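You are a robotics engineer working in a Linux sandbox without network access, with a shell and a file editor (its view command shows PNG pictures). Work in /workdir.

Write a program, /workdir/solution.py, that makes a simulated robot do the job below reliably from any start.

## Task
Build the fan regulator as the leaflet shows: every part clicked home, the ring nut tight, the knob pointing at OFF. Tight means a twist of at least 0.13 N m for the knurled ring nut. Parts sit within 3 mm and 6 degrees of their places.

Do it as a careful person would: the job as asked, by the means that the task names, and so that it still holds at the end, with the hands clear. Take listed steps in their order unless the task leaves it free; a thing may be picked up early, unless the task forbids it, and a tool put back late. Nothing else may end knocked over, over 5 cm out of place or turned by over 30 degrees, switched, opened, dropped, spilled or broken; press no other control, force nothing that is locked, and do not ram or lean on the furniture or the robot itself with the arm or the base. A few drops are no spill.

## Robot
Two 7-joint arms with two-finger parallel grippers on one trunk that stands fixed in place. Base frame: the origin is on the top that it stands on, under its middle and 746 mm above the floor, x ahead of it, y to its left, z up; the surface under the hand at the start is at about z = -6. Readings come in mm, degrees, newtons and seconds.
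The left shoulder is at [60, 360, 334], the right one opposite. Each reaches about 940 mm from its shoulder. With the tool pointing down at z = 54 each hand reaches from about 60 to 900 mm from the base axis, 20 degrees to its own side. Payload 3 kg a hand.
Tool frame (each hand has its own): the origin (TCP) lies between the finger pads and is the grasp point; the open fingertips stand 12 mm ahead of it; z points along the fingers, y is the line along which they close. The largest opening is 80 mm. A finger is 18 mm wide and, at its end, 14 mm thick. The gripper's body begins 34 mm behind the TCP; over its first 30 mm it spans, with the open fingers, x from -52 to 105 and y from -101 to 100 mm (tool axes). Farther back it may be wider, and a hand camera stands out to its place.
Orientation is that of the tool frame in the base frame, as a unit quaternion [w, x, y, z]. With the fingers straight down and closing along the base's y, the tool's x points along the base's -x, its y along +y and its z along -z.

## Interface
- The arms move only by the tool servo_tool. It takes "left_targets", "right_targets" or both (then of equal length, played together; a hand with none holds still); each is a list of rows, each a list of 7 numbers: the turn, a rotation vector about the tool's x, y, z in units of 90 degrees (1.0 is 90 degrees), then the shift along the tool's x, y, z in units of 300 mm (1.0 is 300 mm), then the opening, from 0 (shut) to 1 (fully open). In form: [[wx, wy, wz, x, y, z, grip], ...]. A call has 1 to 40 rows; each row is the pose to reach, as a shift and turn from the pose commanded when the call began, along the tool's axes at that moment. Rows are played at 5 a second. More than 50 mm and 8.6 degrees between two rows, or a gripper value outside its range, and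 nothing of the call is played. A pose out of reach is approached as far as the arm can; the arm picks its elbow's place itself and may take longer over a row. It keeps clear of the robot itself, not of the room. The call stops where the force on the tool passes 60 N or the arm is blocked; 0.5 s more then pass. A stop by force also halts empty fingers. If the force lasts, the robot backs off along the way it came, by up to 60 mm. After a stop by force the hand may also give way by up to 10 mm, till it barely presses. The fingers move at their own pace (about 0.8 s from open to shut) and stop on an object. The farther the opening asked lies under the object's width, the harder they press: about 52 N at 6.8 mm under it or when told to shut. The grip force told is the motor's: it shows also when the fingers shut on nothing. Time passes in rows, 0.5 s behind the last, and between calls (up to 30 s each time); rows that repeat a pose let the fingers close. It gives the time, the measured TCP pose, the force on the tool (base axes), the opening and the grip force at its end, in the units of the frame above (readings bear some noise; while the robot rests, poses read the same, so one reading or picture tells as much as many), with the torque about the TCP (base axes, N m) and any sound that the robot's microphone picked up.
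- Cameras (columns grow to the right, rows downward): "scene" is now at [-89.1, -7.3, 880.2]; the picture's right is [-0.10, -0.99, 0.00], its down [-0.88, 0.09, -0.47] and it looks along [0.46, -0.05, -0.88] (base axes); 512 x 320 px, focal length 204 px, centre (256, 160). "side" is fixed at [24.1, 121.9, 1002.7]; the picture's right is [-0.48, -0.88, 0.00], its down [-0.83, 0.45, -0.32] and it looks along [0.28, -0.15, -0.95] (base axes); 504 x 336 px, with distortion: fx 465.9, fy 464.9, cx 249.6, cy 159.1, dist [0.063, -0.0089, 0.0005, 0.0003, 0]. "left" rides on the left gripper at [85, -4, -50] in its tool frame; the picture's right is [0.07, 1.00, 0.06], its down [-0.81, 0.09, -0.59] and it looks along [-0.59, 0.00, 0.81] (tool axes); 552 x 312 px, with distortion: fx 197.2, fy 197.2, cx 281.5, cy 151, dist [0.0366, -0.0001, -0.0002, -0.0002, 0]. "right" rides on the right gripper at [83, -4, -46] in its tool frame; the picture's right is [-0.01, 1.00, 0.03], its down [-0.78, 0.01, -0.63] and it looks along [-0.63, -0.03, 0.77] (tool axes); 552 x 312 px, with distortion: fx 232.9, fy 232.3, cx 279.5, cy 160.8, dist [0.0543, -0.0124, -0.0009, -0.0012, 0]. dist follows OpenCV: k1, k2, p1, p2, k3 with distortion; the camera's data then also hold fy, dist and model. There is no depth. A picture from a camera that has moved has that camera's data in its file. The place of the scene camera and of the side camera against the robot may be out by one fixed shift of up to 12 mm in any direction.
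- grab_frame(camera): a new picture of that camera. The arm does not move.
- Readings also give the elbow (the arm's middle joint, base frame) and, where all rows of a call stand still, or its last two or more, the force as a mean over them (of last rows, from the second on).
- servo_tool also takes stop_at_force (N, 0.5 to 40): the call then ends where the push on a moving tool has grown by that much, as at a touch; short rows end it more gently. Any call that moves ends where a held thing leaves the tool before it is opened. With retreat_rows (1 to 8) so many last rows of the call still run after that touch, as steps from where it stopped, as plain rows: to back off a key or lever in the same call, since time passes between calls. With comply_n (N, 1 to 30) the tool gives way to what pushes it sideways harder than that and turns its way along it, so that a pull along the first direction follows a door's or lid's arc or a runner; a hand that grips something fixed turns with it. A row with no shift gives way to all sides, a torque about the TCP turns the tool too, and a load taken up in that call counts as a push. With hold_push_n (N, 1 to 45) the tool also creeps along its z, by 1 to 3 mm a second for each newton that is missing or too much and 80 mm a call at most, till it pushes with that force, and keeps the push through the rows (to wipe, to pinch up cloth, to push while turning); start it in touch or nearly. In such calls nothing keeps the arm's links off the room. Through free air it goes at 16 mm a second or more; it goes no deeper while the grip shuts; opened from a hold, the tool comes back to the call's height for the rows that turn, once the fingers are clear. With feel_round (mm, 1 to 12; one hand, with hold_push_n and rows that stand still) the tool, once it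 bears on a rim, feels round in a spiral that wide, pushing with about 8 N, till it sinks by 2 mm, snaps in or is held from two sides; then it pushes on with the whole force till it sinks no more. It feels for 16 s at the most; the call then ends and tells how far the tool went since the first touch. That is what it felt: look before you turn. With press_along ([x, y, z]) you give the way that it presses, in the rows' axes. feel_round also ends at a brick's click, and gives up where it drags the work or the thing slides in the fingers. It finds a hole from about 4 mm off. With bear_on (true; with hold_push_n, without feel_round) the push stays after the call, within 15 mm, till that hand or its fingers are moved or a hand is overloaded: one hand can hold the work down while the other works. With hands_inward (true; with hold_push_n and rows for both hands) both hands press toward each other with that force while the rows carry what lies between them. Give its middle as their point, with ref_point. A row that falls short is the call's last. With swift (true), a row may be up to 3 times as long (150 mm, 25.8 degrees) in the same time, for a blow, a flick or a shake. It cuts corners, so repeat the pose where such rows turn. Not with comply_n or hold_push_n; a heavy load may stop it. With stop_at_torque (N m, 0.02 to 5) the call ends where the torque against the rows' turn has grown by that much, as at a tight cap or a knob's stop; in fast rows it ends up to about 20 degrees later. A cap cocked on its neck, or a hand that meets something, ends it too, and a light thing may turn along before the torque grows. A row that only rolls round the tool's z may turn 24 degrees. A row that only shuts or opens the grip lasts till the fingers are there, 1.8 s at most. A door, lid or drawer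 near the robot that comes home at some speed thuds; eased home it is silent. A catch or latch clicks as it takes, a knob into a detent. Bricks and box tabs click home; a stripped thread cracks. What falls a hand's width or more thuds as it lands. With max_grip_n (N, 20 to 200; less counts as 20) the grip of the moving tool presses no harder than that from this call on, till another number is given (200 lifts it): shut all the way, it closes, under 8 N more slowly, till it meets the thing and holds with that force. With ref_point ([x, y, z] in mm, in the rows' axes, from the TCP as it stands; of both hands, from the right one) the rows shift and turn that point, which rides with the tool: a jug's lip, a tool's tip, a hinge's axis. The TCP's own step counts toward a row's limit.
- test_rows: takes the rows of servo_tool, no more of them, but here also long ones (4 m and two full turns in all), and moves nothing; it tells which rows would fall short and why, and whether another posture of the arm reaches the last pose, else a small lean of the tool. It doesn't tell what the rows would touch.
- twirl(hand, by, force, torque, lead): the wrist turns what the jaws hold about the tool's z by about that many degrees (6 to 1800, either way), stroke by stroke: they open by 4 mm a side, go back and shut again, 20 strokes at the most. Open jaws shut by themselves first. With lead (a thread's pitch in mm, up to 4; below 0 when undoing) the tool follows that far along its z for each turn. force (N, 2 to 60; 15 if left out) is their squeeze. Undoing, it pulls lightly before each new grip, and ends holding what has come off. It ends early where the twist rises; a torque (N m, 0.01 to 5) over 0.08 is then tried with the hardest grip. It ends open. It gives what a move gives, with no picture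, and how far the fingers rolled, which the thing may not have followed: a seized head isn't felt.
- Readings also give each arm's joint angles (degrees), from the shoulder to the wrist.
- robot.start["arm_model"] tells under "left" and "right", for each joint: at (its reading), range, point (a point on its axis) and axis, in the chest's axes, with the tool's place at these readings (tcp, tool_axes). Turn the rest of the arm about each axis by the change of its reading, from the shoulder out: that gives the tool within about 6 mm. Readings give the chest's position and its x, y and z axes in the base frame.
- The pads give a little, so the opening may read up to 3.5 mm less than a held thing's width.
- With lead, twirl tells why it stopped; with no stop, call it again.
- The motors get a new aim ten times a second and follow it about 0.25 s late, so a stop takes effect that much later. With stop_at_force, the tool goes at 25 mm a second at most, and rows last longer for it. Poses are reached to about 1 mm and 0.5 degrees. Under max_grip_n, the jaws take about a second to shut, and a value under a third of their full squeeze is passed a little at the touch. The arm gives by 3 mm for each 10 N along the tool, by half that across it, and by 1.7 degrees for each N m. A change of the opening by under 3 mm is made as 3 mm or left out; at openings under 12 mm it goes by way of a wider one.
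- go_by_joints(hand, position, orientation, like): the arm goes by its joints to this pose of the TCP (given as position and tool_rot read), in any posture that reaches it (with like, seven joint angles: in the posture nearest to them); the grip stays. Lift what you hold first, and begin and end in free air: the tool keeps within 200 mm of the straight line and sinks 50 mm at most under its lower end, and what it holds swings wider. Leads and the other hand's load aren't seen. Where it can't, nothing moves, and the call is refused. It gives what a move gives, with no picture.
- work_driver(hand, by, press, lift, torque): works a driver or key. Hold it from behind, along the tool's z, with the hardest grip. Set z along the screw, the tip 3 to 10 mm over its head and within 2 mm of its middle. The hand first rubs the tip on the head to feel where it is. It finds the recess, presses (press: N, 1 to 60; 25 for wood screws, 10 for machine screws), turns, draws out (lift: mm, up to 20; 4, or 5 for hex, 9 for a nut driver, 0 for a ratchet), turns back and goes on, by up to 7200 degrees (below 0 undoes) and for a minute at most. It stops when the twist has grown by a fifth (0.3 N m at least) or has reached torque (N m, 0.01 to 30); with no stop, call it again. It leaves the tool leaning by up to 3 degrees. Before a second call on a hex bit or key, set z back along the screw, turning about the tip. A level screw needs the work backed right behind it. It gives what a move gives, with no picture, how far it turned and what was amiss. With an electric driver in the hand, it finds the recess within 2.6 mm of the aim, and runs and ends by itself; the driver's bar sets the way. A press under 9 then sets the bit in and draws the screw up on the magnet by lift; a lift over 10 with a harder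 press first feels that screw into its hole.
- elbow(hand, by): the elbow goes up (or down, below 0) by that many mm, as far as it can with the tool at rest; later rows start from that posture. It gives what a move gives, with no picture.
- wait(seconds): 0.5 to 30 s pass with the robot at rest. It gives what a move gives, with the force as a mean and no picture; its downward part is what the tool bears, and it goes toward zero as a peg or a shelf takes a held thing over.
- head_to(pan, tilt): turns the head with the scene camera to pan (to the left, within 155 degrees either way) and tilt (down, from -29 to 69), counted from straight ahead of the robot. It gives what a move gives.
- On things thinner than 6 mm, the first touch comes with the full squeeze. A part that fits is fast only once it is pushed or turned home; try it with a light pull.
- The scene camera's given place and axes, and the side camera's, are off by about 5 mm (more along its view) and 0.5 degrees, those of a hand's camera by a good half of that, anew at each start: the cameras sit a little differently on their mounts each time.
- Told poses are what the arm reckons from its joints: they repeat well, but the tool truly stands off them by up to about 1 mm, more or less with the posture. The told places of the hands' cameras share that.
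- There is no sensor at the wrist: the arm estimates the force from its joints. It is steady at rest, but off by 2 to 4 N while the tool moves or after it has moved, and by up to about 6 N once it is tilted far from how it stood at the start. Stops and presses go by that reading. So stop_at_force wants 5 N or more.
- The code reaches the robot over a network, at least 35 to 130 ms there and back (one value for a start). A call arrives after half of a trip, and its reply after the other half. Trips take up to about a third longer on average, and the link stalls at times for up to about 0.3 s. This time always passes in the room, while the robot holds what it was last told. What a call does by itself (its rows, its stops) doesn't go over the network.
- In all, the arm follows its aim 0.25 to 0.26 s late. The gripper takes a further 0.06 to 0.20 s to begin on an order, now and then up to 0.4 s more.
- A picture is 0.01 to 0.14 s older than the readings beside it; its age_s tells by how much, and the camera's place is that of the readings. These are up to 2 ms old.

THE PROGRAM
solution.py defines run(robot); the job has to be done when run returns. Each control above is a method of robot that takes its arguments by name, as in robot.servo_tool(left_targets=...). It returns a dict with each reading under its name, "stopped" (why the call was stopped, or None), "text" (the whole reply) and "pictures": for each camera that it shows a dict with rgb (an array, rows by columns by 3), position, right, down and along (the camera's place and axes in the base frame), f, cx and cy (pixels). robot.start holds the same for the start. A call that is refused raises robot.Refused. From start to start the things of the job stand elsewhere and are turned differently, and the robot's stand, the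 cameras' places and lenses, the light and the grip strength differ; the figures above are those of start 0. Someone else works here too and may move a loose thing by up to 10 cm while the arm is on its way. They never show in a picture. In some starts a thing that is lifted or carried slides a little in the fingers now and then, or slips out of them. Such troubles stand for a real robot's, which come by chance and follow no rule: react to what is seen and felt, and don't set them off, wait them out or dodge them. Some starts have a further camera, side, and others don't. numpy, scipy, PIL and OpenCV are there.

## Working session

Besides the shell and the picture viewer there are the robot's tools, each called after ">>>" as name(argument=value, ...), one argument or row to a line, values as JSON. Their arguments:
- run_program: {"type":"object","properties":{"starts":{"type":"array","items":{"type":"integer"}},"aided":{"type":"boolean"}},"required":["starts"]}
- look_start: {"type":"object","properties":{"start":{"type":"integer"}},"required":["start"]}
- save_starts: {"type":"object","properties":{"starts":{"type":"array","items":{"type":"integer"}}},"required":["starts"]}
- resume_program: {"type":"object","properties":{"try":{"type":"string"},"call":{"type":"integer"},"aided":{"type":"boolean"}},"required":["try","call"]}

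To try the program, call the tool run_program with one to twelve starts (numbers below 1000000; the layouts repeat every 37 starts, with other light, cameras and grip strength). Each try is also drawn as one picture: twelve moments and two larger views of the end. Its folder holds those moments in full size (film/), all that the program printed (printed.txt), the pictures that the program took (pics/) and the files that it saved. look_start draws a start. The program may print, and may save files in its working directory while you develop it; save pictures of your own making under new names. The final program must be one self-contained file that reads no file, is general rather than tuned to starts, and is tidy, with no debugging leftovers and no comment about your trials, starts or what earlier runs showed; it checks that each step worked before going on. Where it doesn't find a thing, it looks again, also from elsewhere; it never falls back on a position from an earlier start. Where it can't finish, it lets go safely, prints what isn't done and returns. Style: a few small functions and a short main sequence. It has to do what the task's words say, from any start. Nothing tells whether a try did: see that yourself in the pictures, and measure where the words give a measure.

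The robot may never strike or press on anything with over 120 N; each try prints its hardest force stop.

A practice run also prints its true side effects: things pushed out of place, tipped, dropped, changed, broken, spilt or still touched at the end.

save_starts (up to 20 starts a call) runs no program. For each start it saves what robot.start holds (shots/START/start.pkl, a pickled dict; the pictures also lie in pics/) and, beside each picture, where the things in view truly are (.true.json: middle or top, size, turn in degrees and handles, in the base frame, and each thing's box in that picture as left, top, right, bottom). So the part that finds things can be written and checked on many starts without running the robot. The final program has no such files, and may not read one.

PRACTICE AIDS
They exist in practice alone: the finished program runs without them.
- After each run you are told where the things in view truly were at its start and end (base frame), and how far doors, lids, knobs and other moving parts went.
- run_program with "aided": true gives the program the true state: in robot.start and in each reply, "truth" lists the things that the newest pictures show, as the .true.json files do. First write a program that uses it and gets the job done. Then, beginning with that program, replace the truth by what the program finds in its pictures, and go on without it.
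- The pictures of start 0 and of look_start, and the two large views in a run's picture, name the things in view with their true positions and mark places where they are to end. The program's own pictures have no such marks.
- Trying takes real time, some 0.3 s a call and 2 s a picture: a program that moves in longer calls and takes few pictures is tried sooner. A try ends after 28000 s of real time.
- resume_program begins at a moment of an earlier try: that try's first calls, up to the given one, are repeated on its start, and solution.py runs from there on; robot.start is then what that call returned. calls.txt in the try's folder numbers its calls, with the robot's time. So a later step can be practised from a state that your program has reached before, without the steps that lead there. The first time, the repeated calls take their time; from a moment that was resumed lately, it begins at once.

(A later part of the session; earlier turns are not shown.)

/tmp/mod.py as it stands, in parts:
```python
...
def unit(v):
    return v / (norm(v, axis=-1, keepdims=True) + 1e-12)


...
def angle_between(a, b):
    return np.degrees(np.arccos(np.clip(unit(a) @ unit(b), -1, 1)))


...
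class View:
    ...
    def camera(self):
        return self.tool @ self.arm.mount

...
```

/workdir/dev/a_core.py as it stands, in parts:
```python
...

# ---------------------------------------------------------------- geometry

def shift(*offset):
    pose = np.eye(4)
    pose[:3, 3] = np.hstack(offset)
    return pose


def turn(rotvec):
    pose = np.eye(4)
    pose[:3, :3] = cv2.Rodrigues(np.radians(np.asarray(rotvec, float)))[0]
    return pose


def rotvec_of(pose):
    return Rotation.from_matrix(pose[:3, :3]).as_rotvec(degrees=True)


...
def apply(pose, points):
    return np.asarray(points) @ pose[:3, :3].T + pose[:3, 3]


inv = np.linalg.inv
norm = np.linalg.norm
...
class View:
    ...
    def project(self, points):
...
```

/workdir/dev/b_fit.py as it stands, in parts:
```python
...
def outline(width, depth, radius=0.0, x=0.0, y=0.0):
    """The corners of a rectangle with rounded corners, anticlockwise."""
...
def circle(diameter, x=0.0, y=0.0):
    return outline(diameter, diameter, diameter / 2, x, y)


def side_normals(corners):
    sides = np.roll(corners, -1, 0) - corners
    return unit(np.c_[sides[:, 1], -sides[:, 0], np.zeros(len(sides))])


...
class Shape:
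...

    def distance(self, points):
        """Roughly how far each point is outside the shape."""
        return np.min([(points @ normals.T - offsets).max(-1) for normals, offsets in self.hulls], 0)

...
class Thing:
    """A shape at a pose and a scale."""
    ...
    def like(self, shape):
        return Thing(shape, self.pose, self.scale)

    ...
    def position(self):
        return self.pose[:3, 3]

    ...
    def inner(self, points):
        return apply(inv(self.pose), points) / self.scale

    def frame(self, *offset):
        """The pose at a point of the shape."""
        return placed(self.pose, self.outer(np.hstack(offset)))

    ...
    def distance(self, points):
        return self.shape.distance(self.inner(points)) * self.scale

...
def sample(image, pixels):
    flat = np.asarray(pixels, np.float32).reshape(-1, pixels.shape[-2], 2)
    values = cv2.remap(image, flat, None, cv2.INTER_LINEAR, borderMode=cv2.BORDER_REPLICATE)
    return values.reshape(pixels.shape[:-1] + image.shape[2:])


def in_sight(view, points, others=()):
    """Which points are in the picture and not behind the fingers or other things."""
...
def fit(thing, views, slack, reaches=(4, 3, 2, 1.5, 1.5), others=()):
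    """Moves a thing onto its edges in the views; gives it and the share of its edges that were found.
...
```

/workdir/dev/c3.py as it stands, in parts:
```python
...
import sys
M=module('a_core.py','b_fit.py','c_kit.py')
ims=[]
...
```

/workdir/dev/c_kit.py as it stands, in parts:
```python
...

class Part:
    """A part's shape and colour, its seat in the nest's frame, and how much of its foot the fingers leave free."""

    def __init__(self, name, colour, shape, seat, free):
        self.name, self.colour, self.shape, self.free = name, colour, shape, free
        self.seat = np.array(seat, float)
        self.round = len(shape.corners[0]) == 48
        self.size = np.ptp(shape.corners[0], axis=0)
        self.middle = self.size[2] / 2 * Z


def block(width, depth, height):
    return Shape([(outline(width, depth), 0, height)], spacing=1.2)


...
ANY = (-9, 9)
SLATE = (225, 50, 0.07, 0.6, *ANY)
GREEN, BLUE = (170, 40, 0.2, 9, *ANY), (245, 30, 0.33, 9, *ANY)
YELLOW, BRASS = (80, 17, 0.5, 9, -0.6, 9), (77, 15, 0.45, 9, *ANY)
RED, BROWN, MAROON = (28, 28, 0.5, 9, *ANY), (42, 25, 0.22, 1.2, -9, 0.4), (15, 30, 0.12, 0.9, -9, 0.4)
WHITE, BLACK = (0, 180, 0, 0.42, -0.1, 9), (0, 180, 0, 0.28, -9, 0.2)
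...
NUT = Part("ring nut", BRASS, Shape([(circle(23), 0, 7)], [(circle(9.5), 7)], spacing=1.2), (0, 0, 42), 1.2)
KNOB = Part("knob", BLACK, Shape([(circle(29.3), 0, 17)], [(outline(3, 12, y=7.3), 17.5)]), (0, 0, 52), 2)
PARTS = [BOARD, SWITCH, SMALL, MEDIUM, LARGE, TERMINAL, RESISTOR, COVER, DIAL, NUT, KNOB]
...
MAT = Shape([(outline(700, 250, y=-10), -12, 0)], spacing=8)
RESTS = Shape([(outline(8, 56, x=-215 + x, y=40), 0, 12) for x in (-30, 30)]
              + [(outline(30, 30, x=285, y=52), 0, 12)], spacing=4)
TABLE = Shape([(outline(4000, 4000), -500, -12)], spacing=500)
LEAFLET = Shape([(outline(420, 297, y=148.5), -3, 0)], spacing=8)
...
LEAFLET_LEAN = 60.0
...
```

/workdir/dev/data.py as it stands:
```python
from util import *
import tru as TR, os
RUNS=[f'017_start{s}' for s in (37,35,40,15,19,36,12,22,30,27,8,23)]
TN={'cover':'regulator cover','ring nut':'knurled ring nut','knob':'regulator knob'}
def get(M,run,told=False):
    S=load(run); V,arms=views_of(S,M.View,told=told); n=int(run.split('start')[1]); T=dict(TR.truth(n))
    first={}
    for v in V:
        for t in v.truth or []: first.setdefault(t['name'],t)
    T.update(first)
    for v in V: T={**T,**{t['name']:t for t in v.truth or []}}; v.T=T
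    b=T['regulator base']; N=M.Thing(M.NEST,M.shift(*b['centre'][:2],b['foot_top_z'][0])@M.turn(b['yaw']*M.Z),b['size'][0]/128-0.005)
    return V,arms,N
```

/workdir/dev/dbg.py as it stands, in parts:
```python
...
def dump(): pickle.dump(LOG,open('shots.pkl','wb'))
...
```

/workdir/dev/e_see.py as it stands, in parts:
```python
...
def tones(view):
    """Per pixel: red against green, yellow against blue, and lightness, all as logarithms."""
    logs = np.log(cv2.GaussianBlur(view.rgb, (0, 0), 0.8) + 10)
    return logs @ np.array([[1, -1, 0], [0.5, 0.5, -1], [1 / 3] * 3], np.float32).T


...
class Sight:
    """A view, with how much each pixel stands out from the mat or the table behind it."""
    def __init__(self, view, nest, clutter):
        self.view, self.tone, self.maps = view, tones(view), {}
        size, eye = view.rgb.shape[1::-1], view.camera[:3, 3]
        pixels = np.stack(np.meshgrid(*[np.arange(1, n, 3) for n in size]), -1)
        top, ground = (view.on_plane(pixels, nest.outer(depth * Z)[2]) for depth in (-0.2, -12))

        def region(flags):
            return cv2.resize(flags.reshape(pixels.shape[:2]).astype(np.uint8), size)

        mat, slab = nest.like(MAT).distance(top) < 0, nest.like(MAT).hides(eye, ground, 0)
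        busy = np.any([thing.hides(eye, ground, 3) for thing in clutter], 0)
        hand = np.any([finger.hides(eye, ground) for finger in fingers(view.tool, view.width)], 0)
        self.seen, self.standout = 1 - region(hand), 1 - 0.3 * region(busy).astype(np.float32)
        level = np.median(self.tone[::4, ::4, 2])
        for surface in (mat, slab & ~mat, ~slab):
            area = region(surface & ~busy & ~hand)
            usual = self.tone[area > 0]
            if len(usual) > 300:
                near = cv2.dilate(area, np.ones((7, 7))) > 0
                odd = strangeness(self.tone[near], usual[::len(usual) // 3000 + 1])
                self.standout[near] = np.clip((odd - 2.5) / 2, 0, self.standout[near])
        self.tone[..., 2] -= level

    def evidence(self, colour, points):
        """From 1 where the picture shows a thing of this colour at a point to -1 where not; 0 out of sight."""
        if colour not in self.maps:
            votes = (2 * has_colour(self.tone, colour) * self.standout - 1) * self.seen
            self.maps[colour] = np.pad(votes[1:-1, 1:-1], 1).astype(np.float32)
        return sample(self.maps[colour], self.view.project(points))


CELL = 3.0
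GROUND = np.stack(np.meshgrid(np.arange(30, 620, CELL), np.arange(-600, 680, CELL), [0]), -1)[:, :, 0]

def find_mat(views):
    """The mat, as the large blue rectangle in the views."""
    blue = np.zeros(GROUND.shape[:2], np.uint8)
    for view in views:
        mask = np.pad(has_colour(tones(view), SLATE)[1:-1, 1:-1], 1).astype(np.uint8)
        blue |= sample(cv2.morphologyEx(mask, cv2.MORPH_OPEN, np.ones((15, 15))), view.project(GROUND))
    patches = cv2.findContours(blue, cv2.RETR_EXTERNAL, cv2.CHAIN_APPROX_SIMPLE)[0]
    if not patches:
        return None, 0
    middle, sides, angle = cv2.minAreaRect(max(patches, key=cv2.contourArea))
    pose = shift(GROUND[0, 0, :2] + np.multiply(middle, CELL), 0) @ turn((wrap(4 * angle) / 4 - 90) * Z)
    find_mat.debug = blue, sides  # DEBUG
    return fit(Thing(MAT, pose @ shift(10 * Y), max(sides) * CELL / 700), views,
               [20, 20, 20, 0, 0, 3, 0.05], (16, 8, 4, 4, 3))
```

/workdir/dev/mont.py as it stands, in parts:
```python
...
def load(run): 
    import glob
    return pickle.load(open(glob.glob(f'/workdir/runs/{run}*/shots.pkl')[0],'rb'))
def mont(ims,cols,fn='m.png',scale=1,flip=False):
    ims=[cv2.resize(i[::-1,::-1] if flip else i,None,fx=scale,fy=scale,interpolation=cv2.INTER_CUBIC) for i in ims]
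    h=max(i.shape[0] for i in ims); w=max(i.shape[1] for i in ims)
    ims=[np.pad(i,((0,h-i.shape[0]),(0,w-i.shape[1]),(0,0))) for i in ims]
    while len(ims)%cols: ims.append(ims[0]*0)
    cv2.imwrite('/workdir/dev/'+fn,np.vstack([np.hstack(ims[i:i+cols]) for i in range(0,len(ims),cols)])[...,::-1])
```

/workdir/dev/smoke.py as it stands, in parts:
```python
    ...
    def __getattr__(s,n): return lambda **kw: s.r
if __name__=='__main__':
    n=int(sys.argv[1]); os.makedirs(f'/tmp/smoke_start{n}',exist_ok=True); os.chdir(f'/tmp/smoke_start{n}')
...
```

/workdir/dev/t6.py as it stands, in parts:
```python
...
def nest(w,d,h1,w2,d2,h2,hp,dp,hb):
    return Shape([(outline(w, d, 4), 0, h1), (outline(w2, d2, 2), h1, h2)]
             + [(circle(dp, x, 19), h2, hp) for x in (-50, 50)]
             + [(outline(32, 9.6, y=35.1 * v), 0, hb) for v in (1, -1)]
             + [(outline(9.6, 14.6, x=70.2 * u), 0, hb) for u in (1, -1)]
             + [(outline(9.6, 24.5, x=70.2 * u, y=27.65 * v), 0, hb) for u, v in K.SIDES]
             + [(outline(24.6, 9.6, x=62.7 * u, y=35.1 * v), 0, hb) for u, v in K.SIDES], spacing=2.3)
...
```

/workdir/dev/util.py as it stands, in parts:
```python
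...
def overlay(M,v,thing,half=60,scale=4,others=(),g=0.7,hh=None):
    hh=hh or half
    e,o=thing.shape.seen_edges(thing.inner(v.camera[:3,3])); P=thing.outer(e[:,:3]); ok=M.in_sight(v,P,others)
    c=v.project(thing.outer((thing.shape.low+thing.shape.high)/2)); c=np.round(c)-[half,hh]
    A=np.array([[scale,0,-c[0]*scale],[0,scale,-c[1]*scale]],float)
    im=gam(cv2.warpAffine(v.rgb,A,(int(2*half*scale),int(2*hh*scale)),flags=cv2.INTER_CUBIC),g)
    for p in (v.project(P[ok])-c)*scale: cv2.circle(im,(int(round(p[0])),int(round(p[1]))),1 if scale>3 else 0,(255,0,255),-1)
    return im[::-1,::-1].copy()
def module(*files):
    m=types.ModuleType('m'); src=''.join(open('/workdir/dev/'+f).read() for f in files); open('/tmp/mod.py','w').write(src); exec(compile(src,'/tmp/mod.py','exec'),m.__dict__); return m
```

View /workdir/dev/m.png

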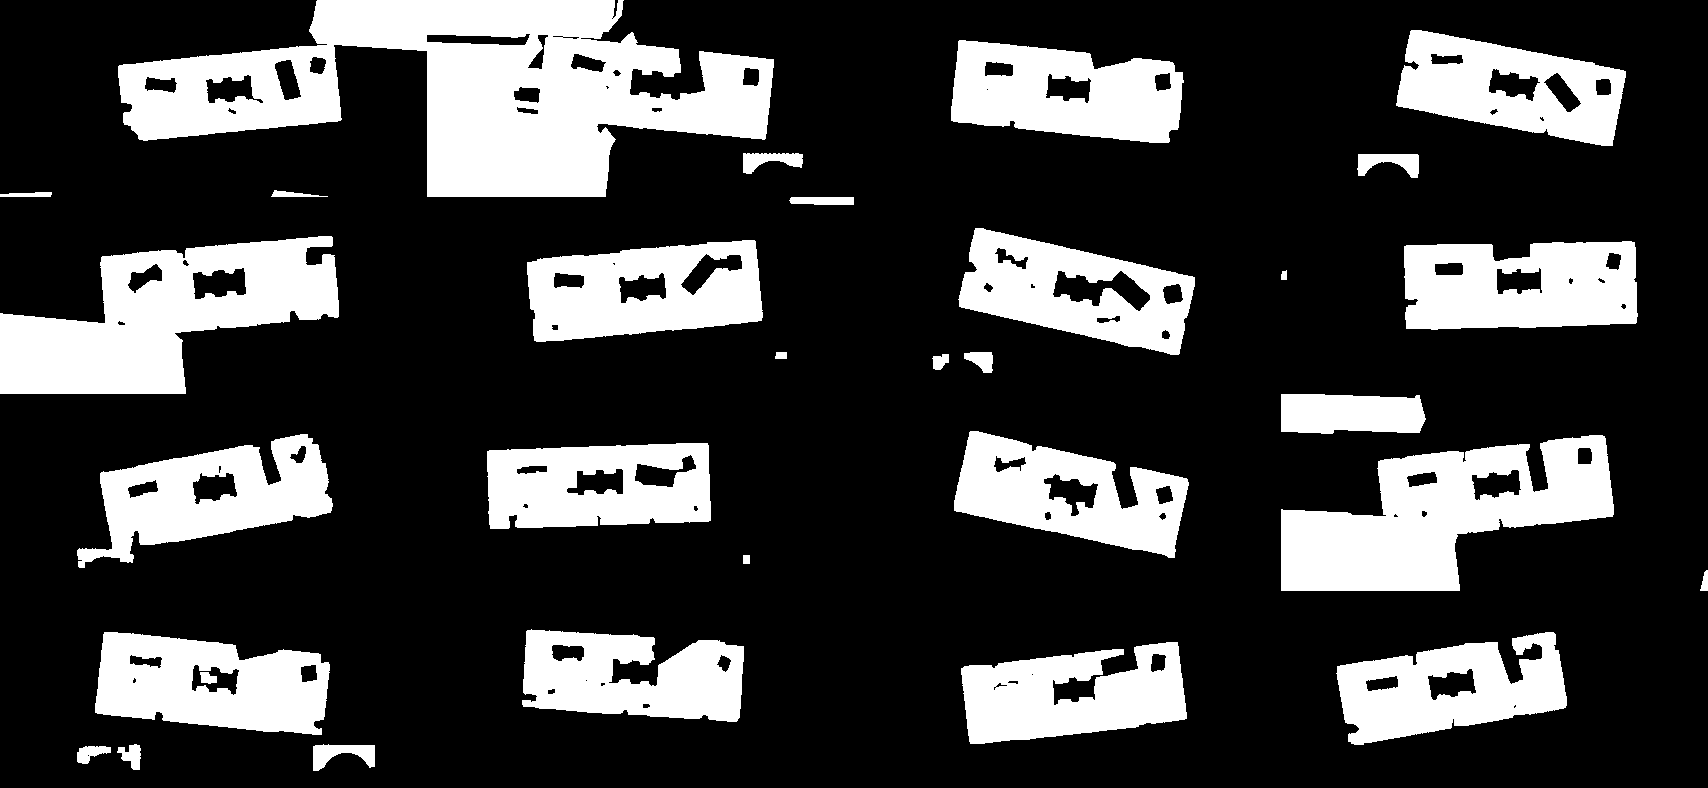

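```bash
cd /workdir/dev; python - <<'E'
s=open('e_see.py').read()
s=s[:s.index('def find_mat')]+'''def find_mat(views):
    """The mat, as the bluest rectangle of its size in the views, and how well its edges fit."""
    total, count = 0, 0.1
    for view in views:
        seen = in_sight(view, GROUND.reshape(-1, 3)).reshape(GROUND.shape[:2])
        total, count = total + seen * sample(0.3 - tones(view)[..., :2].sum(-1), view.project(GROUND)), count + seen
    options = []
    for yaw in range(-120, -59, 2):
        corners = apply(turn(yaw * Z), 0.96 * MAT.corners[0][:4])[:, :2] / CELL + 125
        rectangle = cv2.fillConvexPoly(np.zeros((251, 251)), np.round(corners).astype(np.int32), 1)
        score = cv2.filter2D(cv2.blur(total / count, (11, 11)), -1, rectangle, borderType=cv2.BORDER_CONSTANT)
        options.append((score.max(), shift(GROUND.reshape(-1, 3)[score.argmax()]) @ turn(yaw * Z)))
    return fit(Thing(MAT, best(options), 0.96), views, [20, 20, 20, 0, 0, 3, 0.05], (16, 8, 4, 4, 3))


def find_leaflet(views, nest):
    """The leaflet, which leans behind the mat."""
    guesses = [Thing(LEAFLET, nest.frame(x, 162, -7) @ turn(LEAFLET_LEAN * X)) for x in range(-140, 141, 20)]
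    return best(fit(guess, views, [20, 20, 0, 0, 0, 4], (16, 6, 3, 2))[::-1] for guess in guesses)


def likely_places(part, sights, nest):
    """Where patches of the part's colour and size show, the likeliest first."""
    places = GROUND + (nest.position[2] + part.size.min() - 4) * Z
    votes = np.array([sight.evidence(part.colour, places) for sight in sights])
    shown = np.maximum(votes, 0).sum(0) / (np.sum(votes != 0, 0) + 0.3)
    radius = np.sqrt(np.prod(np.sort(part.size)[1:]) / np.pi) / CELL
    score = cv2.GaussianBlur(shown, (0, 0), 0.6 * radius) - cv2.GaussianBlur(shown, (0, 0), 1.5 * radius)
    peaks = (score == cv2.dilate(score, np.ones((9, 9)))) & (score > 0.07)
    return places[peaks][np.argsort(-score[peaks])], np.sort(score[peaks])[::-1]
'''
open('e_see.py','w').write(s)
s=open('a_core.py').read()
s=s.replace('''# ---------------------------------------------------------------- geometry
''','''def best(options):
    """Of pairs of a score and an option, the option that scores highest."""
    return max(options, key=lambda pair: pair[0])[1]


# ---------------------------------------------------------------- geometry
''')
open('a_core.py','w').write(s)
s=open('c_kit.py').read()
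s=s.replace('SLATE = (225, 50, 0.07, 0.6, *ANY)\n','')
open('c_kit.py','w').write(s)
E
cat > c4.py <<'E'
from data import *
import time
M=module('a_core.py','b_fit.py','c_kit.py','e_see.py'); ims=[]
for r in RUNS+['006_start3','006_start7','006_start13','006_start17']:
    V,arms,N=get(M,r,told=True); vs=[v for v in V if v.tag=='survey']; t=time.time()
    m,q=M.find_mat(vs); t1=time.time()
    l=V[0].T['fan regulator leaflet']; L0=M.shift(*l['centre'][:2],l['foot_top_z'][0])@M.turn(l['yaw']*M.Z)@M.shift(0,-96.4,4.7)@M.turn(60*M.X)
    L=M.find_leaflet(vs,m)
    print(r,'q%.2f'%q,m.position-N.position,M.rotvec_of(m.pose@M.inv(N.pose))[2].round(2),round(m.scale-N.scale,3),round(t1-t,2),'leaf',L.position-L0[:3,3],M.rotvec_of(L.pose@M.inv(L0))[2].round(2),round(time.time()-t1,2))
E
python c4.py
```

```text
017_start37 q0.54 [-1.94 -1.04 -2.83] -0.38 0.013 0.92 leaf [  11.3  -109.54   -3.04] 0.27 3.07
017_start35 q0.44 [ 1.62  0.23 -3.72] 0.3 0.014 0.76 leaf [ 2.41 -2.31 -3.32] 0.23 1.84
017_start40 q0.67 [ 0.66 -1.21 -0.38] 0.03 0.005 0.77 leaf [ 1.87 -0.75  0.14] -0.32 0.84
017_start15 q0.42 [ 0.1   0.57 -2.16] -0.11 0.006 0.69 leaf [ 0.28 -1.53 -2.43] -0.62 0.94
017_start19 q0.51 [ 1.49 -1.22 -3.68] 0.32 0.008 0.8 leaf [  11.81 -111.93   -3.41] 0.87 1.71
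017_start36 q0.62 [-0.37  0.44  1.67] 0.5 0.0 0.72 leaf [-3.25 55.51  2.12] 0.56 1.75
017_start12 q0.56 [ 0.52 -0.8  -2.63] 0.15 0.002 0.8 leaf [ 0.36 -0.98 -3.15] 0.56 1.22
017_start22 q0.53 [ 2.07  2.39 -1.57] 0.01 0.005 0.66 leaf [ 2.8   3.12 -1.1 ] -0.79 0.84
017_start30 q0.31 [-1.05  0.19  1.44] 0.8 -0.004 0.83 leaf [-4.38 -2.73  2.18] 0.1 1.39
017_start27 q0.70 [ 0.11 -0.71 -4.13] 0.01 0.012 0.73 leaf [ 5.57 -0.11 -3.44] 1.47 0.8
017_start8 q0.51 [ 0.47  0.76 -0.51] -0.37 -0.001 0.76 leaf [ 41.18 147.75  -0.89] 0.54 1.18
017_start23 q0.46 [1.11 2.65 0.38] -0.55 0.003 0.79 leaf [  5.68 -63.81   0.91] -0.49 2.0
006_start3 q0.36 [-1.07 -0.44  0.55] 0.32 0.007 0.71 leaf [ -7.9  -55.18   1.06] 0.06 0.89
006_start7 q0.44 [ 4.31 -0.75 -1.73] 0.12 0.005 0.71 leaf [ 4.91 -0.48 -1.94] 0.14 0.88
006_start13 q0.52 [-4.24 -1.8  -1.1 ] -0.11 0.003 0.61 leaf [-3.69 -4.01 -1.29] 0.13 0.87
006_start17 q0.64 [ 0.16 -0.15  2.1 ] -0.31 0.009 0.72 leaf [-0.52  0.42  1.87] -0.5 0.92
```

```bash
cd /workdir/dev; cat > c4.py <<'E'
from data import *
import time
M=module('a_core.py','b_fit.py','c_kit.py','e_see.py'); ims=[]
for r in RUNS:
    V,arms,N=get(M,r,told=True); vs=[v for v in V if v.tag=='survey']
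    l=V[0].T['fan regulator leaflet']; L0=M.shift(*l['centre'][:2],l['foot_top_z'][0])@M.turn(l['yaw']*M.Z)@M.shift(0,-96.4,4.7)@M.turn(60*M.X)
    out=[]
    for vv in ([v for v in V if v.tag=='leaf'][:1],[v for v in V if v.tag=='nest'][::7]):
        t1=time.time(); L=M.find_leaflet(vv,N); out+=[L.position-L0[:3,3],M.rotvec_of(L.pose@M.inv(L0))[2].round(2),round(time.time()-t1,2)]
    print(r,*out)
E
python c4.py
cat > c5.py <<'E'
from data import *
import time,sys
M=module('a_core.py','b_fit.py','c_kit.py','e_see.py'); ims=[]
def clutter(V,N):
    l=V[0].T['fan regulator leaflet']; L0=M.shift(*l['centre'][:2],l['foot_top_z'][0])@M.turn(l['yaw']*M.Z)@M.shift(0,-96.4,4.7)@M.turn(60*M.X)
    return [M.Thing(M.LEAFLET,L0),N,M.Thing(M.STAND,np.eye(4))]
if __name__=='__main__':
  for r in RUNS+['006_start3','006_start7','006_start13','006_start17']:
    V,arms,N=get(M,r,told=r.startswith('006')); vs=[v for v in V if v.tag=='survey']; t=time.time()
    S=[M.Sight(v,N,clutter(V,N)) for v in vs]; t1=time.time(); out=[]
    for p in M.PARTS:
        P,sc=M.likely_places(p,S,N); c=np.array(vs[0].T[TN.get(p.name,p.name)]['centre']); d=np.linalg.norm((P-c)[:,:2],axis=1); k=np.flatnonzero(d<(25 if p.size[0]<40 else 45))
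        out.append('%s %s'%(p.name[:4],'%d:%.2f/%.2f'%(k[0],sc[k[0]],max(np.delete(sc,k),default=0)) if len(k) else 'MISS').replace('0.','.'))
    print(r[9:],*out,'%.1f %.1f'%(t1-t,time.time()-t1))
E
sed -i "s/'MISS').replace('0.','.'))/'MISS'))/" c5.py; python c5.py | sed 's/0\./\./g'
```

```text
017_start37 [  25.22 -209.51   -0.12] 0.86 0.52 [-2.29 10.48 -0.12] 0.44 0.74
017_start35 [ 4.05 -2.56  0.5 ] 0.16 0.43 [2.11 2.19 0.5 ] 0.24 0.64
017_start40 [ -11.16 -112.63    0.55] 0.41 0.4 [-38.15 136.74   0.55] 1.25 0.61
017_start15 [-0.71 -3.01 -0.23] 0.2 0.38 [ -24.08 -104.34   -0.23] 0.24 0.62
017_start19 [ 1.99 -1.4   0.33] 0.15 0.38 [ 1.9  -0.31  0.33] -0.4 0.66
017_start36 [0.08 1.41 0.44] -0.13 0.36 [0.67 0.9  0.44] -0.03 0.61
017_start12 [ 3.55 -1.17 -0.5 ] 0.31 0.57 [-2.78 -2.37 -0.5 ] 0.84 0.63
017_start22 [5.15 0.17 0.5 ] -0.6 0.35 [4.28 4.25 0.5 ] -1.11 0.62
017_start30 [ 3.64 -0.83  0.72] 1.23 0.34 [-2.12 -1.77  0.72] -0.34 0.62
017_start27 [  -1.81 -111.55    0.77] -0.27 0.35 [ 0.45 -0.57  0.77] -0.28 0.63
017_start8 [ 1.1  -0.41 -0.39] 0.29 0.38 [ -12.88 -106.61   -0.39] 0.79 0.66
017_start23 [2.07 2.25 0.55] 0.34 0.36 [ 6.64 -0.65  0.55] 0.52 0.65
37 circ 0:.39/.12 rota 0:.44/.12 smal 0:.30/.00 medi 0:.50/.00 larg 0:.47/.32 term 0:.32/.31 cera 0:.43/.28 cove 0:.41/.16 dial 0:.38/.08 ring 1:.41/.50 knob 0:.43/.36 1.2 .9
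35 circ 0:.33/.07 rota 0:.33/.25 smal 0:.40/.22 medi 0:.48/.23 larg 3:.18/.30 term 0:.34/.26 cera 0:.45/.26 cove 0:.39/.14 dial 0:.40/.09 ring 0:.42/.31 knob 0:.37/.33 1.0 .7
40 circ 0:.40/.00 rota 0:.44/.34 smal 0:.35/.13 medi 0:.22/.00 larg 0:.46/.35 term 4:.25/.32 cera 0:.45/.26 cove 0:.39/.14 dial 0:.45/.10 ring 1:.40/.50 knob 0:.39/.20 1.0 .7
15 circ 0:.38/.08 rota 0:.46/.40 smal 1:.34/.47 medi 2:.26/.33 larg 0:.47/.34 term 0:.55/.31 cera 0:.47/.36 cove 0:.42/.23 dial 0:.32/.12 ring 1:.44/.46 knob 0:.44/.36 1.1 .7
19 circ 0:.40/.00 rota 0:.43/.40 smal 0:.42/.41 medi 0:.47/.00 larg 0:.38/.32 term 0:.54/.29 cera 0:.40/.23 cove 0:.24/.19 dial 0:.44/.11 ring 0:.47/.43 knob 0:.24/.16 1.0 .7
36 circ 0:.38/.00 rota 1:.42/.46 smal 0:.38/.22 medi 0:.49/.00 larg 0:.50/.29 term 0:.36/.31 cera 0:.41/.28 cove 0:.43/.12 dial 0:.42/.18 ring 5:.26/.51 knob 0:.46/.18 .9 .7
12 circ 0:.36/.07 rota 0:.47/.44 smal 0:.48/.17 medi 0:.51/.35 larg 0:.48/.31 term 0:.52/.28 cera 0:.48/.33 cove 0:.42/.21 dial 0:.47/.09 ring 1:.38/.49 knob 1:.39/.42 1.2 .7
22 circ 0:.39/.08 rota 0:.46/.45 smal 0:.32/.20 medi 0:.45/.33 larg 0:.44/.37 term 0:.52/.29 cera 0:.46/.36 cove 0:.38/.24 dial 0:.43/.08 ring 1:.42/.46 knob 0:.41/.32 .8 .6
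30 circ 0:.38/.09 rota 0:.42/.16 smal 0:.39/.17 medi 0:.48/.07 larg 0:.44/.31 term 0:.51/.31 cera 0:.47/.37 cove 0:.40/.17 dial 0:.44/.09 ring 1:.45/.46 knob 1:.31/.38 .9 .6
27 circ 0:.36/.09 rota MISS smal 0:.40/.18 medi 0:.50/.00 larg 0:.46/.34 term 0:.54/.30 cera 0:.45/.26 cove 1:.38/.39 dial 0:.41/.09 ring 1:.40/.47 knob 0:.34/.29 .9 .6
8 circ 0:.35/.00 rota 0:.45/.13 smal 0:.42/.19 medi 0:.49/.24 larg 0:.47/.35 term 0:.47/.29 cera 0:.37/.31 cove 0:.43/.16 dial 0:.43/.13 ring 3:.28/.51 knob 1:.32/.38 .9 .7
23 circ 0:.40/.00 rota 0:.42/.24 smal 0:.39/.15 medi 0:.44/.00 larg 0:.39/.27 term 0:.39/.30 cera 0:.45/.26 cove 0:.40/.14 dial 0:.44/.19 ring 0:.43/.40 knob 0:.43/.20 .8 .6
3 circ 0:.39/.00 rota 0:.42/.20 smal 0:.25/.23 medi 0:.21/.00 larg 0:.48/.31 term 4:.27/.32 cera 0:.41/.28 cove 0:.38/.15 dial 0:.39/.18 ring 2:.34/.52 knob 0:.40/.21 .9 .6
7 circ 0:.38/.00 rota 1:.41/.42 smal 0:.39/.14 medi 0:.35/.00 larg 0:.48/.34 term 0:.47/.32 cera 0:.42/.29 cove 0:.35/.18 dial 0:.26/.07 ring 4:.27/.50 knob 0:.37/.34 .7 .6
13 circ 0:.37/.00 rota 0:.40/.14 smal 0:.40/.16 medi 0:.27/.00 larg 0:.40/.27 term 4:.25/.29 cera 0:.41/.27 cove 0:.38/.16 dial 0:.40/.15 ring 1:.35/.47 knob 0:.43/.35 .9 .6
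17 circ 0:.38/.09 rota 1:.38/.42 smal 1:.27/.31 medi 0:.23/.00 larg 0:.49/.35 term 0:.54/.29 cera 0:.40/.31 cove 0:.42/.36 dial 0:.42/.10 ring 5:.28/.47 knob 0:.43/.27 .8 .6
```

```bash
cd /workdir/dev; cat > c6.py <<'E'
from c5 import *
ims=[]
for a in sys.argv[1:]:
    r,name,idx=a.split(':'); p=getattr(M,name)
    V,arms,N=get(M,f'017_start{r}')
    vs=[v for v in V if v.tag=='survey']+[v for v in V if v.tag==p.name]
    for i in idx.split(','):
        v=vs[int(i)]; S=M.Sight(v,N,clutter(V,N)); S.evidence(p.colour,np.zeros((1,3))); w=S.maps[p.colour]
        ims+=[gam(v.rgb,.75),np.stack([(w+1)*127,(w+1)*127,S.standout*255],-1).astype(np.uint8)]
mont(ims,4,flip=True,scale=.9)
E
python c6.py 27:SWITCH:4,8 35:LARGE:5,8 15:MEDIUM:2 36:NUT:0,9 22:KNOB:8 19:COVER:2 12:RESISTOR:8
```

```text
(no output)
```

View /workdir/dev/m.png

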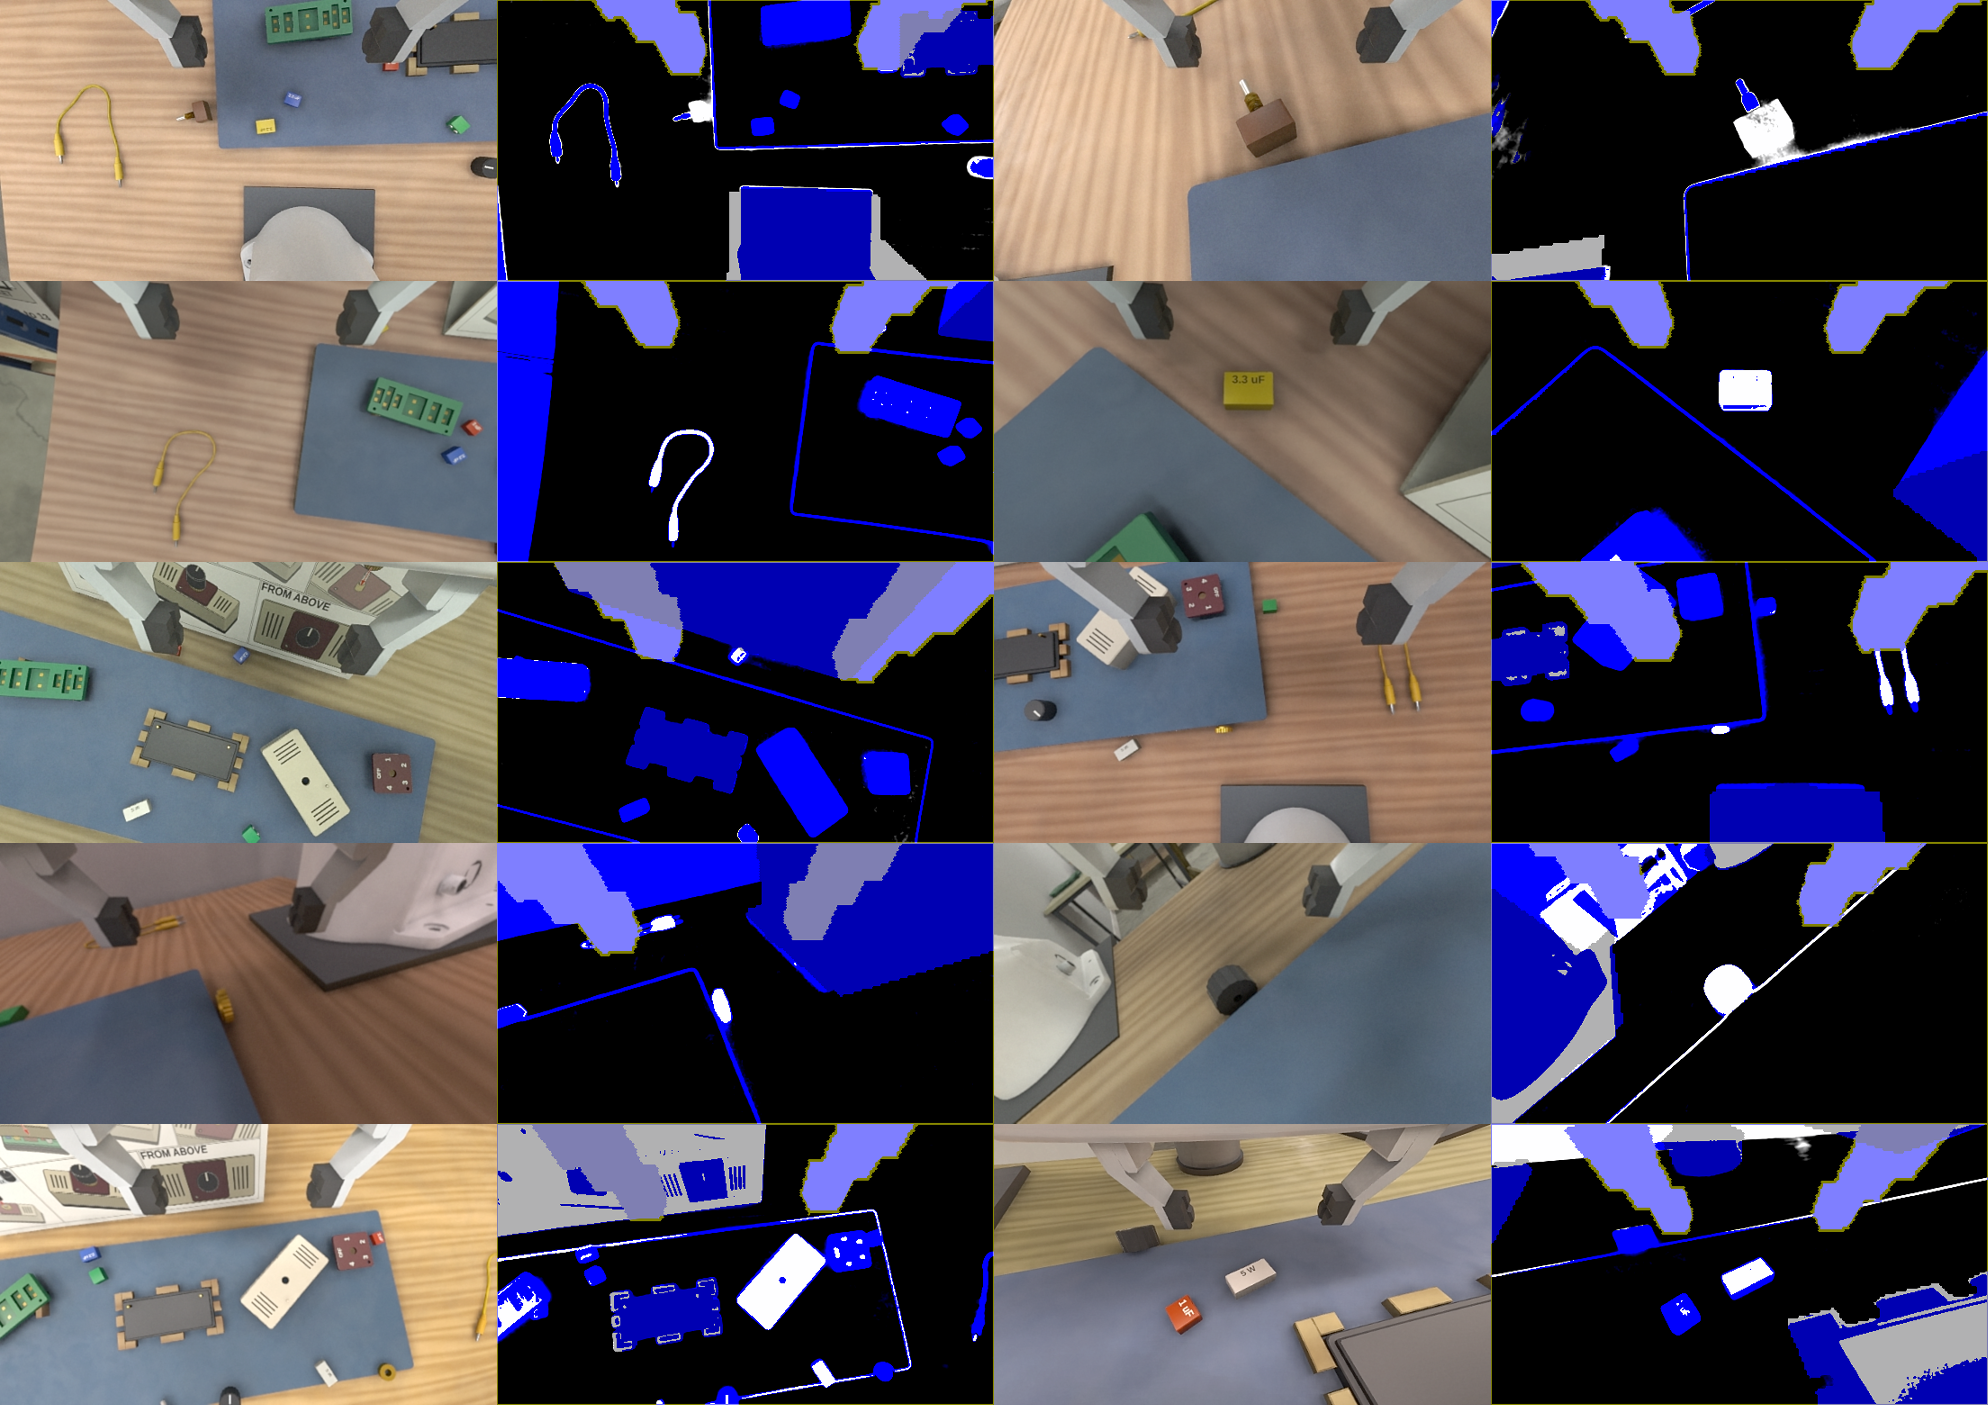

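```bash
cd /workdir/dev; python - <<'E'
s=open('b_fit.py').read()
a=s.index('def side_normals'); b=s.index('    def distance(self, points):\n        """Roughly')
s=s[:a]+'''def ring(corners, height):
    return np.c_[corners, np.full(len(corners), height)]


def rim_edges(corners, face, sides, spacing):
    """Edge samples round a rim: point, direction, both faces' normals, whether it is sharp."""
    steps = np.roll(corners, -1, 0) - corners
    run = np.r_[0, np.cumsum(norm(steps, axis=1))]
    count = max(int(run[-1] / spacing), 8)
    for along in (np.arange(count) + 0.5) * run[-1] / count:
        i = np.searchsorted(run, along) - 1
        if len(corners) > 4 or min(along - run[i], run[i + 1] - along) > 0.8:
            yield np.r_[corners[i] + unit(steps[i]) * (along - run[i]), unit(steps[i]), face, sides[i], 1]


def upright_edges(lower, upper, sides, spacing):
    count = int(norm(upper[0] - lower[0]) / spacing)
    for (i, rise), k in itertools.product(enumerate(upper - lower), range(count)):
        yield np.r_[lower[i] + rise * (k + 0.5) / count, unit(rise), sides[i - 1], sides[i], len(lower) == 4]


class Shape:
    """Upright convex solids (outline, bottom, top, optional taper) and lines (outline, height) on top faces."""

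    def __init__(self, solids, lines=(), spacing=1.5):
        self.edges, self.hulls, self.corners = [], [], []
        for solid in solids:
            self.add(spacing, *solid)
        for corners, height in lines:
            self.edges += rim_edges(ring(corners, height), Z, [Z] * len(corners), spacing)
        self.edges = np.array(self.edges)
        self.low, self.high = np.vstack(self.corners).min(0), np.vstack(self.corners).max(0)

    def add(self, spacing, corners, bottom, top, taper=1.0):
        lower, upper = ring(corners, bottom), ring(taper * corners, top)
        sides = unit(np.cross(np.roll(lower, -1, 0) - lower, upper - lower))
        self.edges += [*rim_edges(upper, Z, sides, spacing), *rim_edges(lower, -Z, sides, spacing),
                       *upright_edges(lower, upper, sides, spacing)]
        self.hulls.append((np.vstack([sides, Z, -Z]), np.r_[np.sum(sides * lower, 1), top, -bottom]))
        self.corners.append(np.vstack([lower, upper]))

'''+s[b:]
open('b_fit.py','w').write(s)

s=open('c_kit.py').read()
a=s.index('class Part'); b=s.index('def block')
s=s[:a]+'''class Part:
    """A part's colours and shape, its seat in the nest's frame, and how much of its foot the fingers leave free."""

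    def __init__(self, name, colours, shape, seat, free):
        self.name, self.colours, self.shape, self.free = name, colours, shape, free
        self.seat = np.array(seat, float)
        self.round = len(shape.corners[0]) == 48
        self.size = np.ptp(shape.corners[0], axis=0)
        self.small = self.size.max() < 40
        self.middle = self.size[2] / 2 * Z


'''+s[b:]
import re
s=re.sub(r'(Part\("[a-z ]+", )([A-Z]+),',r'\1[\2],',s).replace('[BROWN]','[BROWN, BRASS]')
s=s.replace('(circle(29.3), 0, 17)]','(circle(30), 0, 17, 0.9)]')
s=s.replace('''RESTS = Shape([(outline(8, 56, x=-215 + x, y=40), 0, 12) for x in (-30, 30)]
              + [(outline(30, 30, x=285, y=52), 0, 12)], spacing=4)''','''RESTS = Shape([(outline(68, 56, x=-215, y=40), 0, 12), (outline(30, 30, x=285, y=52), 0, 12)], spacing=500)''')
open('c_kit.py','w').write(s)

s=open('e_see.py').read()
s=s.replace('''        self.tone[..., 2] -= level
''','''        self.standout = cv2.dilate(cv2.erode(self.standout, np.ones((5, 5))), np.ones((3, 3)))
        self.tone[..., 2] -= level
''').replace('sight.evidence(part.colour,','sight.evidence(part.colours[0],')
a=s.index('def find_leaflet'); b=s.index('def likely')
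s=s[:a]+'''def find_leaflet(views, nest):
    """The leaflet, as the white sheet that leans behind the mat, and how well its edges fit."""
    sights, foot = [Sight(view, nest, [nest]) for view in views], np.mgrid[-210:211:4, 8:40:4, :1].T.reshape(-1, 3)
    guesses = [Thing(LEAFLET, nest.frame(x, 162, -7) @ turn(LEAFLET_LEAN * X)) for x in range(-160, 161, 4)]
    guess = best((sum(sight.evidence(WHITE, guess.outer(foot)).sum() for sight in sights), guess) for guess in guesses)
    return fit(guess, views, [10, 10, 0, 0, 0, 4], (12, 6, 3, 2))


'''+s[b:]+'''

CUBE = np.vstack([np.roll([[side, a, b] for a in np.linspace(-5, 5, 6) / 6 for b in np.linspace(-5, 5, 6) / 6], k, 1)
                  for side in (1, -1) for k in range(3)])


def patches(part):
    """For each coloured solid of the part: its colour, points over its surface, and their areas as vectors."""
    for colour, corners, (normals, offsets) in zip(part.colours, part.shape.corners, part.shape.hulls):
        middle, half = corners.mean(0), np.ptp(corners, axis=0) / 2
        planes = normals / (offsets - normals @ middle)[:, None]
        depths = CUBE * half @ planes.T
        reach = 1 / depths.max(1, keepdims=True)
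        yield colour, middle + CUBE * half * reach, planes[depths.argmax(1)] * reach ** 3 * half.prod() / 9


def covered(part, sights, bench, turns, places):
    """Rests the part at these turns and places; tells the areas of its colour that it then covers, less all others."""
    def outer(points):
        return places[:, None] + (points - part.middle) * bench.nest.scale @ turns.mT

    rim = outer(np.vstack([*part.shape.corners, part.shape.edges[::len(part.shape.edges) // 60, :3]]))
    places[:, 2] += (bench.floor(rim, part) - rim[..., 2]).max(1)
    total = 0
    for (colour, points, areas), sight in itertools.product(patches(part), sights):
        facing = np.maximum((unit(sight.view.camera[:3, 3] - places)[:, None] @ turns)[:, 0] @ areas.T, 0)
        total += np.sum(facing * sight.evidence(colour, outer(points)), 1)
    return total


def likely_poses(part, sights, bench, place, flat):
    """Different poses near the place that match the part's colour best, lying flat or leaning anyhow."""
    random = np.random.default_rng(0)
    tips = [0, 90 * X, 90 * Y][:(2 if part.round else 3) if part.small else 1]
    turns = np.array([(turn(yaw * Z) @ turn(tip + (not flat) * random.normal(0, 25 if part.small else 5, 3)))[:3, :3]
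                      for tip in tips for yaw in range(0, 360, 40)])
    seeds, places = np.arange(len(turns)), np.tile(place, (len(turns), 1))
    for stride in 0.75 ** np.arange(10):
        steps = stride * random.normal(size=(len(seeds), 9, 6)) * (np.arange(9) > 0)[:, None]
        spins = Rotation.from_rotvec(steps[..., 3:].reshape(-1, 3) * [not flat, not flat, 1] * 0.3).as_matrix()
        turns = spins @ np.repeat(turns, 9, 0)
        places = (places[:, None] + steps[..., :3] * (3 + part.size.max() / 8)).reshape(-1, 3)
        scores = covered(part, sights, bench, turns, places)
        winners = 9 * seeds + scores.reshape(-1, 9).argmax(1)
        turns, places, scores = turns[winners], places[winners], scores[winners]
    things = []
    for seed in np.argsort(-scores):
        pose = shift(places[seed])
        pose[:3, :3] = turns[seed]
        thing = Thing(part.shape, pose @ shift(-part.middle * bench.nest.scale), bench.nest.scale)
        if scores[seed] > 0.75 * scores.max() and all(other.distance(thing.corners()).max() > 2 for other in things):
            thing.score = scores[seed]  # DEBUG
            things.append(thing)
    return things[:4]


def measure(part, sights, bench, place):
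    """The part as it lies near the place, and how well it fits there."""
    sights = [sight for sight in sights if in_sight(sight.view, np.array([place]))[0]]
    views, others, options = [sight.view for sight in sights], bench.screens(part), [(0, (None, 0))]
    for flat in (True, False) * bool(sights):
        for guess in likely_poses(part, sights, bench, place, flat):
            thing, quality = fit(guess, views, [3, 3, 1.5, 10 * (not flat), 10 * (not flat), 10], others=others)
            options.append((quality + 0.06 * flat, (thing, quality)))
            thing.score, thing.flat = guess.score, flat  # DEBUG
    measure.debug = options  # DEBUG
    return best(options)
'''
s=s.replace('turns.mT','turns.transpose(0, 2, 1)')
open('e_see.py','w').write(s)
E
cat > c7.py <<'E'
from c5 import *
class B:
    def __init__(s,N): s.nest=N
    def floor(s,P,part):
        L=s.nest.inner(P)*[1,1,0]; z=np.where(M.MAT.distance(L-6*M.Z)<-1,0,-12)
        if part in (M.BOARD,M.DIAL): z=np.where(M.RESTS.distance(L+6*M.Z)<0,12,z)
        return s.nest.position[2]+z*s.nest.scale
    def screens(s,p): return [s.nest.like(M.MAT)]
def calibrated(r):
    V,arms,N=get(M,r,told=True); f=f'/tmp/cal_{r}.pkl'
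    if not os.path.exists(f):
        d={}
        for k,a in arms.items():
            n,q=M.fit(N,[v for v in V if v.tag=='nest' and v.arm is a],[5,5,5,0,0,2,.03,5,3,5,.4,.4,.4],(16,8,5,3,2,1.5,1.5)); d[k]=(a.mount,n.pose,n.scale)
        pickle.dump(d,open(f,'wb'))
    for k,(m,P,s) in pickle.load(open(f,'rb')).items(): arms[k].mount=m; arms[k].nest=M.Thing(M.NEST,P,s)
    return V,arms,N
ALL=RUNS+['006_start3','006_start7','006_start13','006_start17']
if __name__=='__main__':
  res={}
  for name in sys.argv[1].split(','):
    p=getattr(M,name); out=[]; t=time.time()
    for r in ALL:
        V,arms,N=calibrated(r); vs=[v for v in V if v.tag==p.name]
        if not vs: continue
        N=vs[0].arm.nest; S=[M.Sight(v,N,clutter(V,N)) for v in vs]; T=vs[-1].T[TN.get(p.name,p.name)]; c=np.array(T['centre'])
        P,sc=M.likely_places(p,S,N); d=np.linalg.norm((P-c)[:,:2],axis=1)
        th,q=M.measure(p,S,B(N),P[d<45][0] if (d<45).any() else c)
        if th is None: out.append(r[9:]+':NONE'); continue
        e=th.outer(p.shape.high[2]/2*M.Z)-c; tilt=M.angle_between(th.pose[:3,2],M.Z); te=min(abs(tilt-T['tilt']),abs(180-tilt-T['tilt']))
        bad=np.linalg.norm(e)>2 or te>4
        res[r,name]=th.pose,th.scale
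        out.append('%s:%.2f%s'%(r[9:],q,'' if th.flat else 't')+(' (%d views, err %s tilt %.0f/%d)'%(len(vs),e,tilt,T['tilt']) if bad else ''))
        if bad or q<.45: ims+=[overlay(M,v,th,*((41,2) if p.small and p is not M.SWITCH else (82,1))) for v in vs]
    print(name,*out,'%.1fs'%((time.time()-t)/16))
  old=pickle.load(open('/tmp/poses.pkl','rb')) if os.path.exists('/tmp/poses.pkl') else {}; pickle.dump({**old,**res},open('/tmp/poses.pkl','wb'))
  if ims: mont(ims,12)
E
sed -i 's/p\.colour\b/p.colours[0]/g' c6.py
python c7.py SMALL,MEDIUM,LARGE,TERMINAL,RESISTOR,SWITCH,NUT,KNOB,BOARD,COVER,DIAL | sed 's/0\.\([0-9]\)/.\1/g; s/  */ /g'
```

```text
SMALL 37:.69 35:.82 40:.81 15:.65 19:.81 36:.64 12:.88 22:.70 30:.79 27:.76 8:.84 23:.78 3:.77 7:.70 13:.70 17:.85 1.7s
MEDIUM 37:.78 35:.83t 40:.80 15:.69 19:.87t 36:.74 12:.75 22:.79 30:.69 27:.75 8:.78 23:.70 3:.68 7:.81 13:.70 17:.69 .6s
LARGE 37:.86 35:.71 40:.80 15:.88 19:.88 36:.85 12:.83 22:.69 30:.80 27:.81 8:.89 23:.80 3:.81t (1 views, err [ 2.14 2.56 -1.7 ] tilt 96/108) 7:.85 .5s
TERMINAL 37:.62 35:.69 40:.68 15:.63 19:.82 36:.67 12:.59 22:.64 (3 views, err [-.07 .05 2.08] tilt 90/90) 30:.72 27:.65 8:.75 23:.65 3:.68 7:.76 13:.63 17:.61 .7s
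RESISTOR 37:.75 35:.85t 40:.73 15:.83 36:.57 12:.84 22:.73t 30:.85 27:.83t 8:.83 23:.82t 3:.86t 7:.90t 13:.79t 17:.77 .6s
SWITCH 37:.54 35:.49 40:.50 15:.25 (3 views, err [.53 2.51 1.88] tilt 90/107) 19:.53t 36:.57 12:.49 22:.61 30:.79 27:.54 8:.55 23:.55 3:.61 7:.70 13:.52 17:.36 .7s
NUT 37:.69 35:.71 40:.69 19:.71 36:.45 12:.80t 22:NONE 30:.63 27:.70t 8:.76 23:.74t 3:.57t 7:.62t 13:.34 17:.58t .4s
KNOB 37:.47t 35:.48 40:.38t 15:.49t 19:.50 36:.50t 12:.46t (3 views, err [ .87 .52 -.32] tilt 27/31) 22:.39 (3 views, err [1.31 .03 1.72] tilt 90/85) 30:.43 (3 views, err [1.31 .4 .22] tilt 90/85) 27:.52t (3 views, err [ .34 .23 -.65] tilt 175/0) 8:.48 23:.50t (3 views, err [ .54 1.68 -2.81] tilt 159/32) 3:.40t 7:.37 13:.37 17:.36 .5s
BOARD 37:.55 (3 views, err [.57 2.76 .73] tilt 0/0) 35:.85 40:.50 (3 views, err [.08 3.11 .43] tilt 0/0) 15:.84t 19:.83 36:.48 12:.78 22:.77 30:.84 27:.43 (3 views, err [ 1. -7.02 -.27] tilt 0/0) 8:.82 23:.77 3:.81 7:.84 13:.88 17:.84t .7s
COVER 37:.83 35:.83 40:.65 15:.88 19:.86t 36:.73 12:.85 22:.71 (3 views, err [-.89 .56 1.8 ] tilt 0/0) 30:.81 27:.77 8:.80 23:.82 3:.80 7:.85 13:.79 17:.81 .6s
DIAL 37:.62 35:.64 40:.77 15:.70 19:.71 36:.64 12:.78 22:.63 (3 views, err [-1.21 1.14 1.19] tilt 0/0) 30:.68 27:.62 8:.73 23:.69 3:.71 7:.61 13:.63 17:.66 .6s
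```

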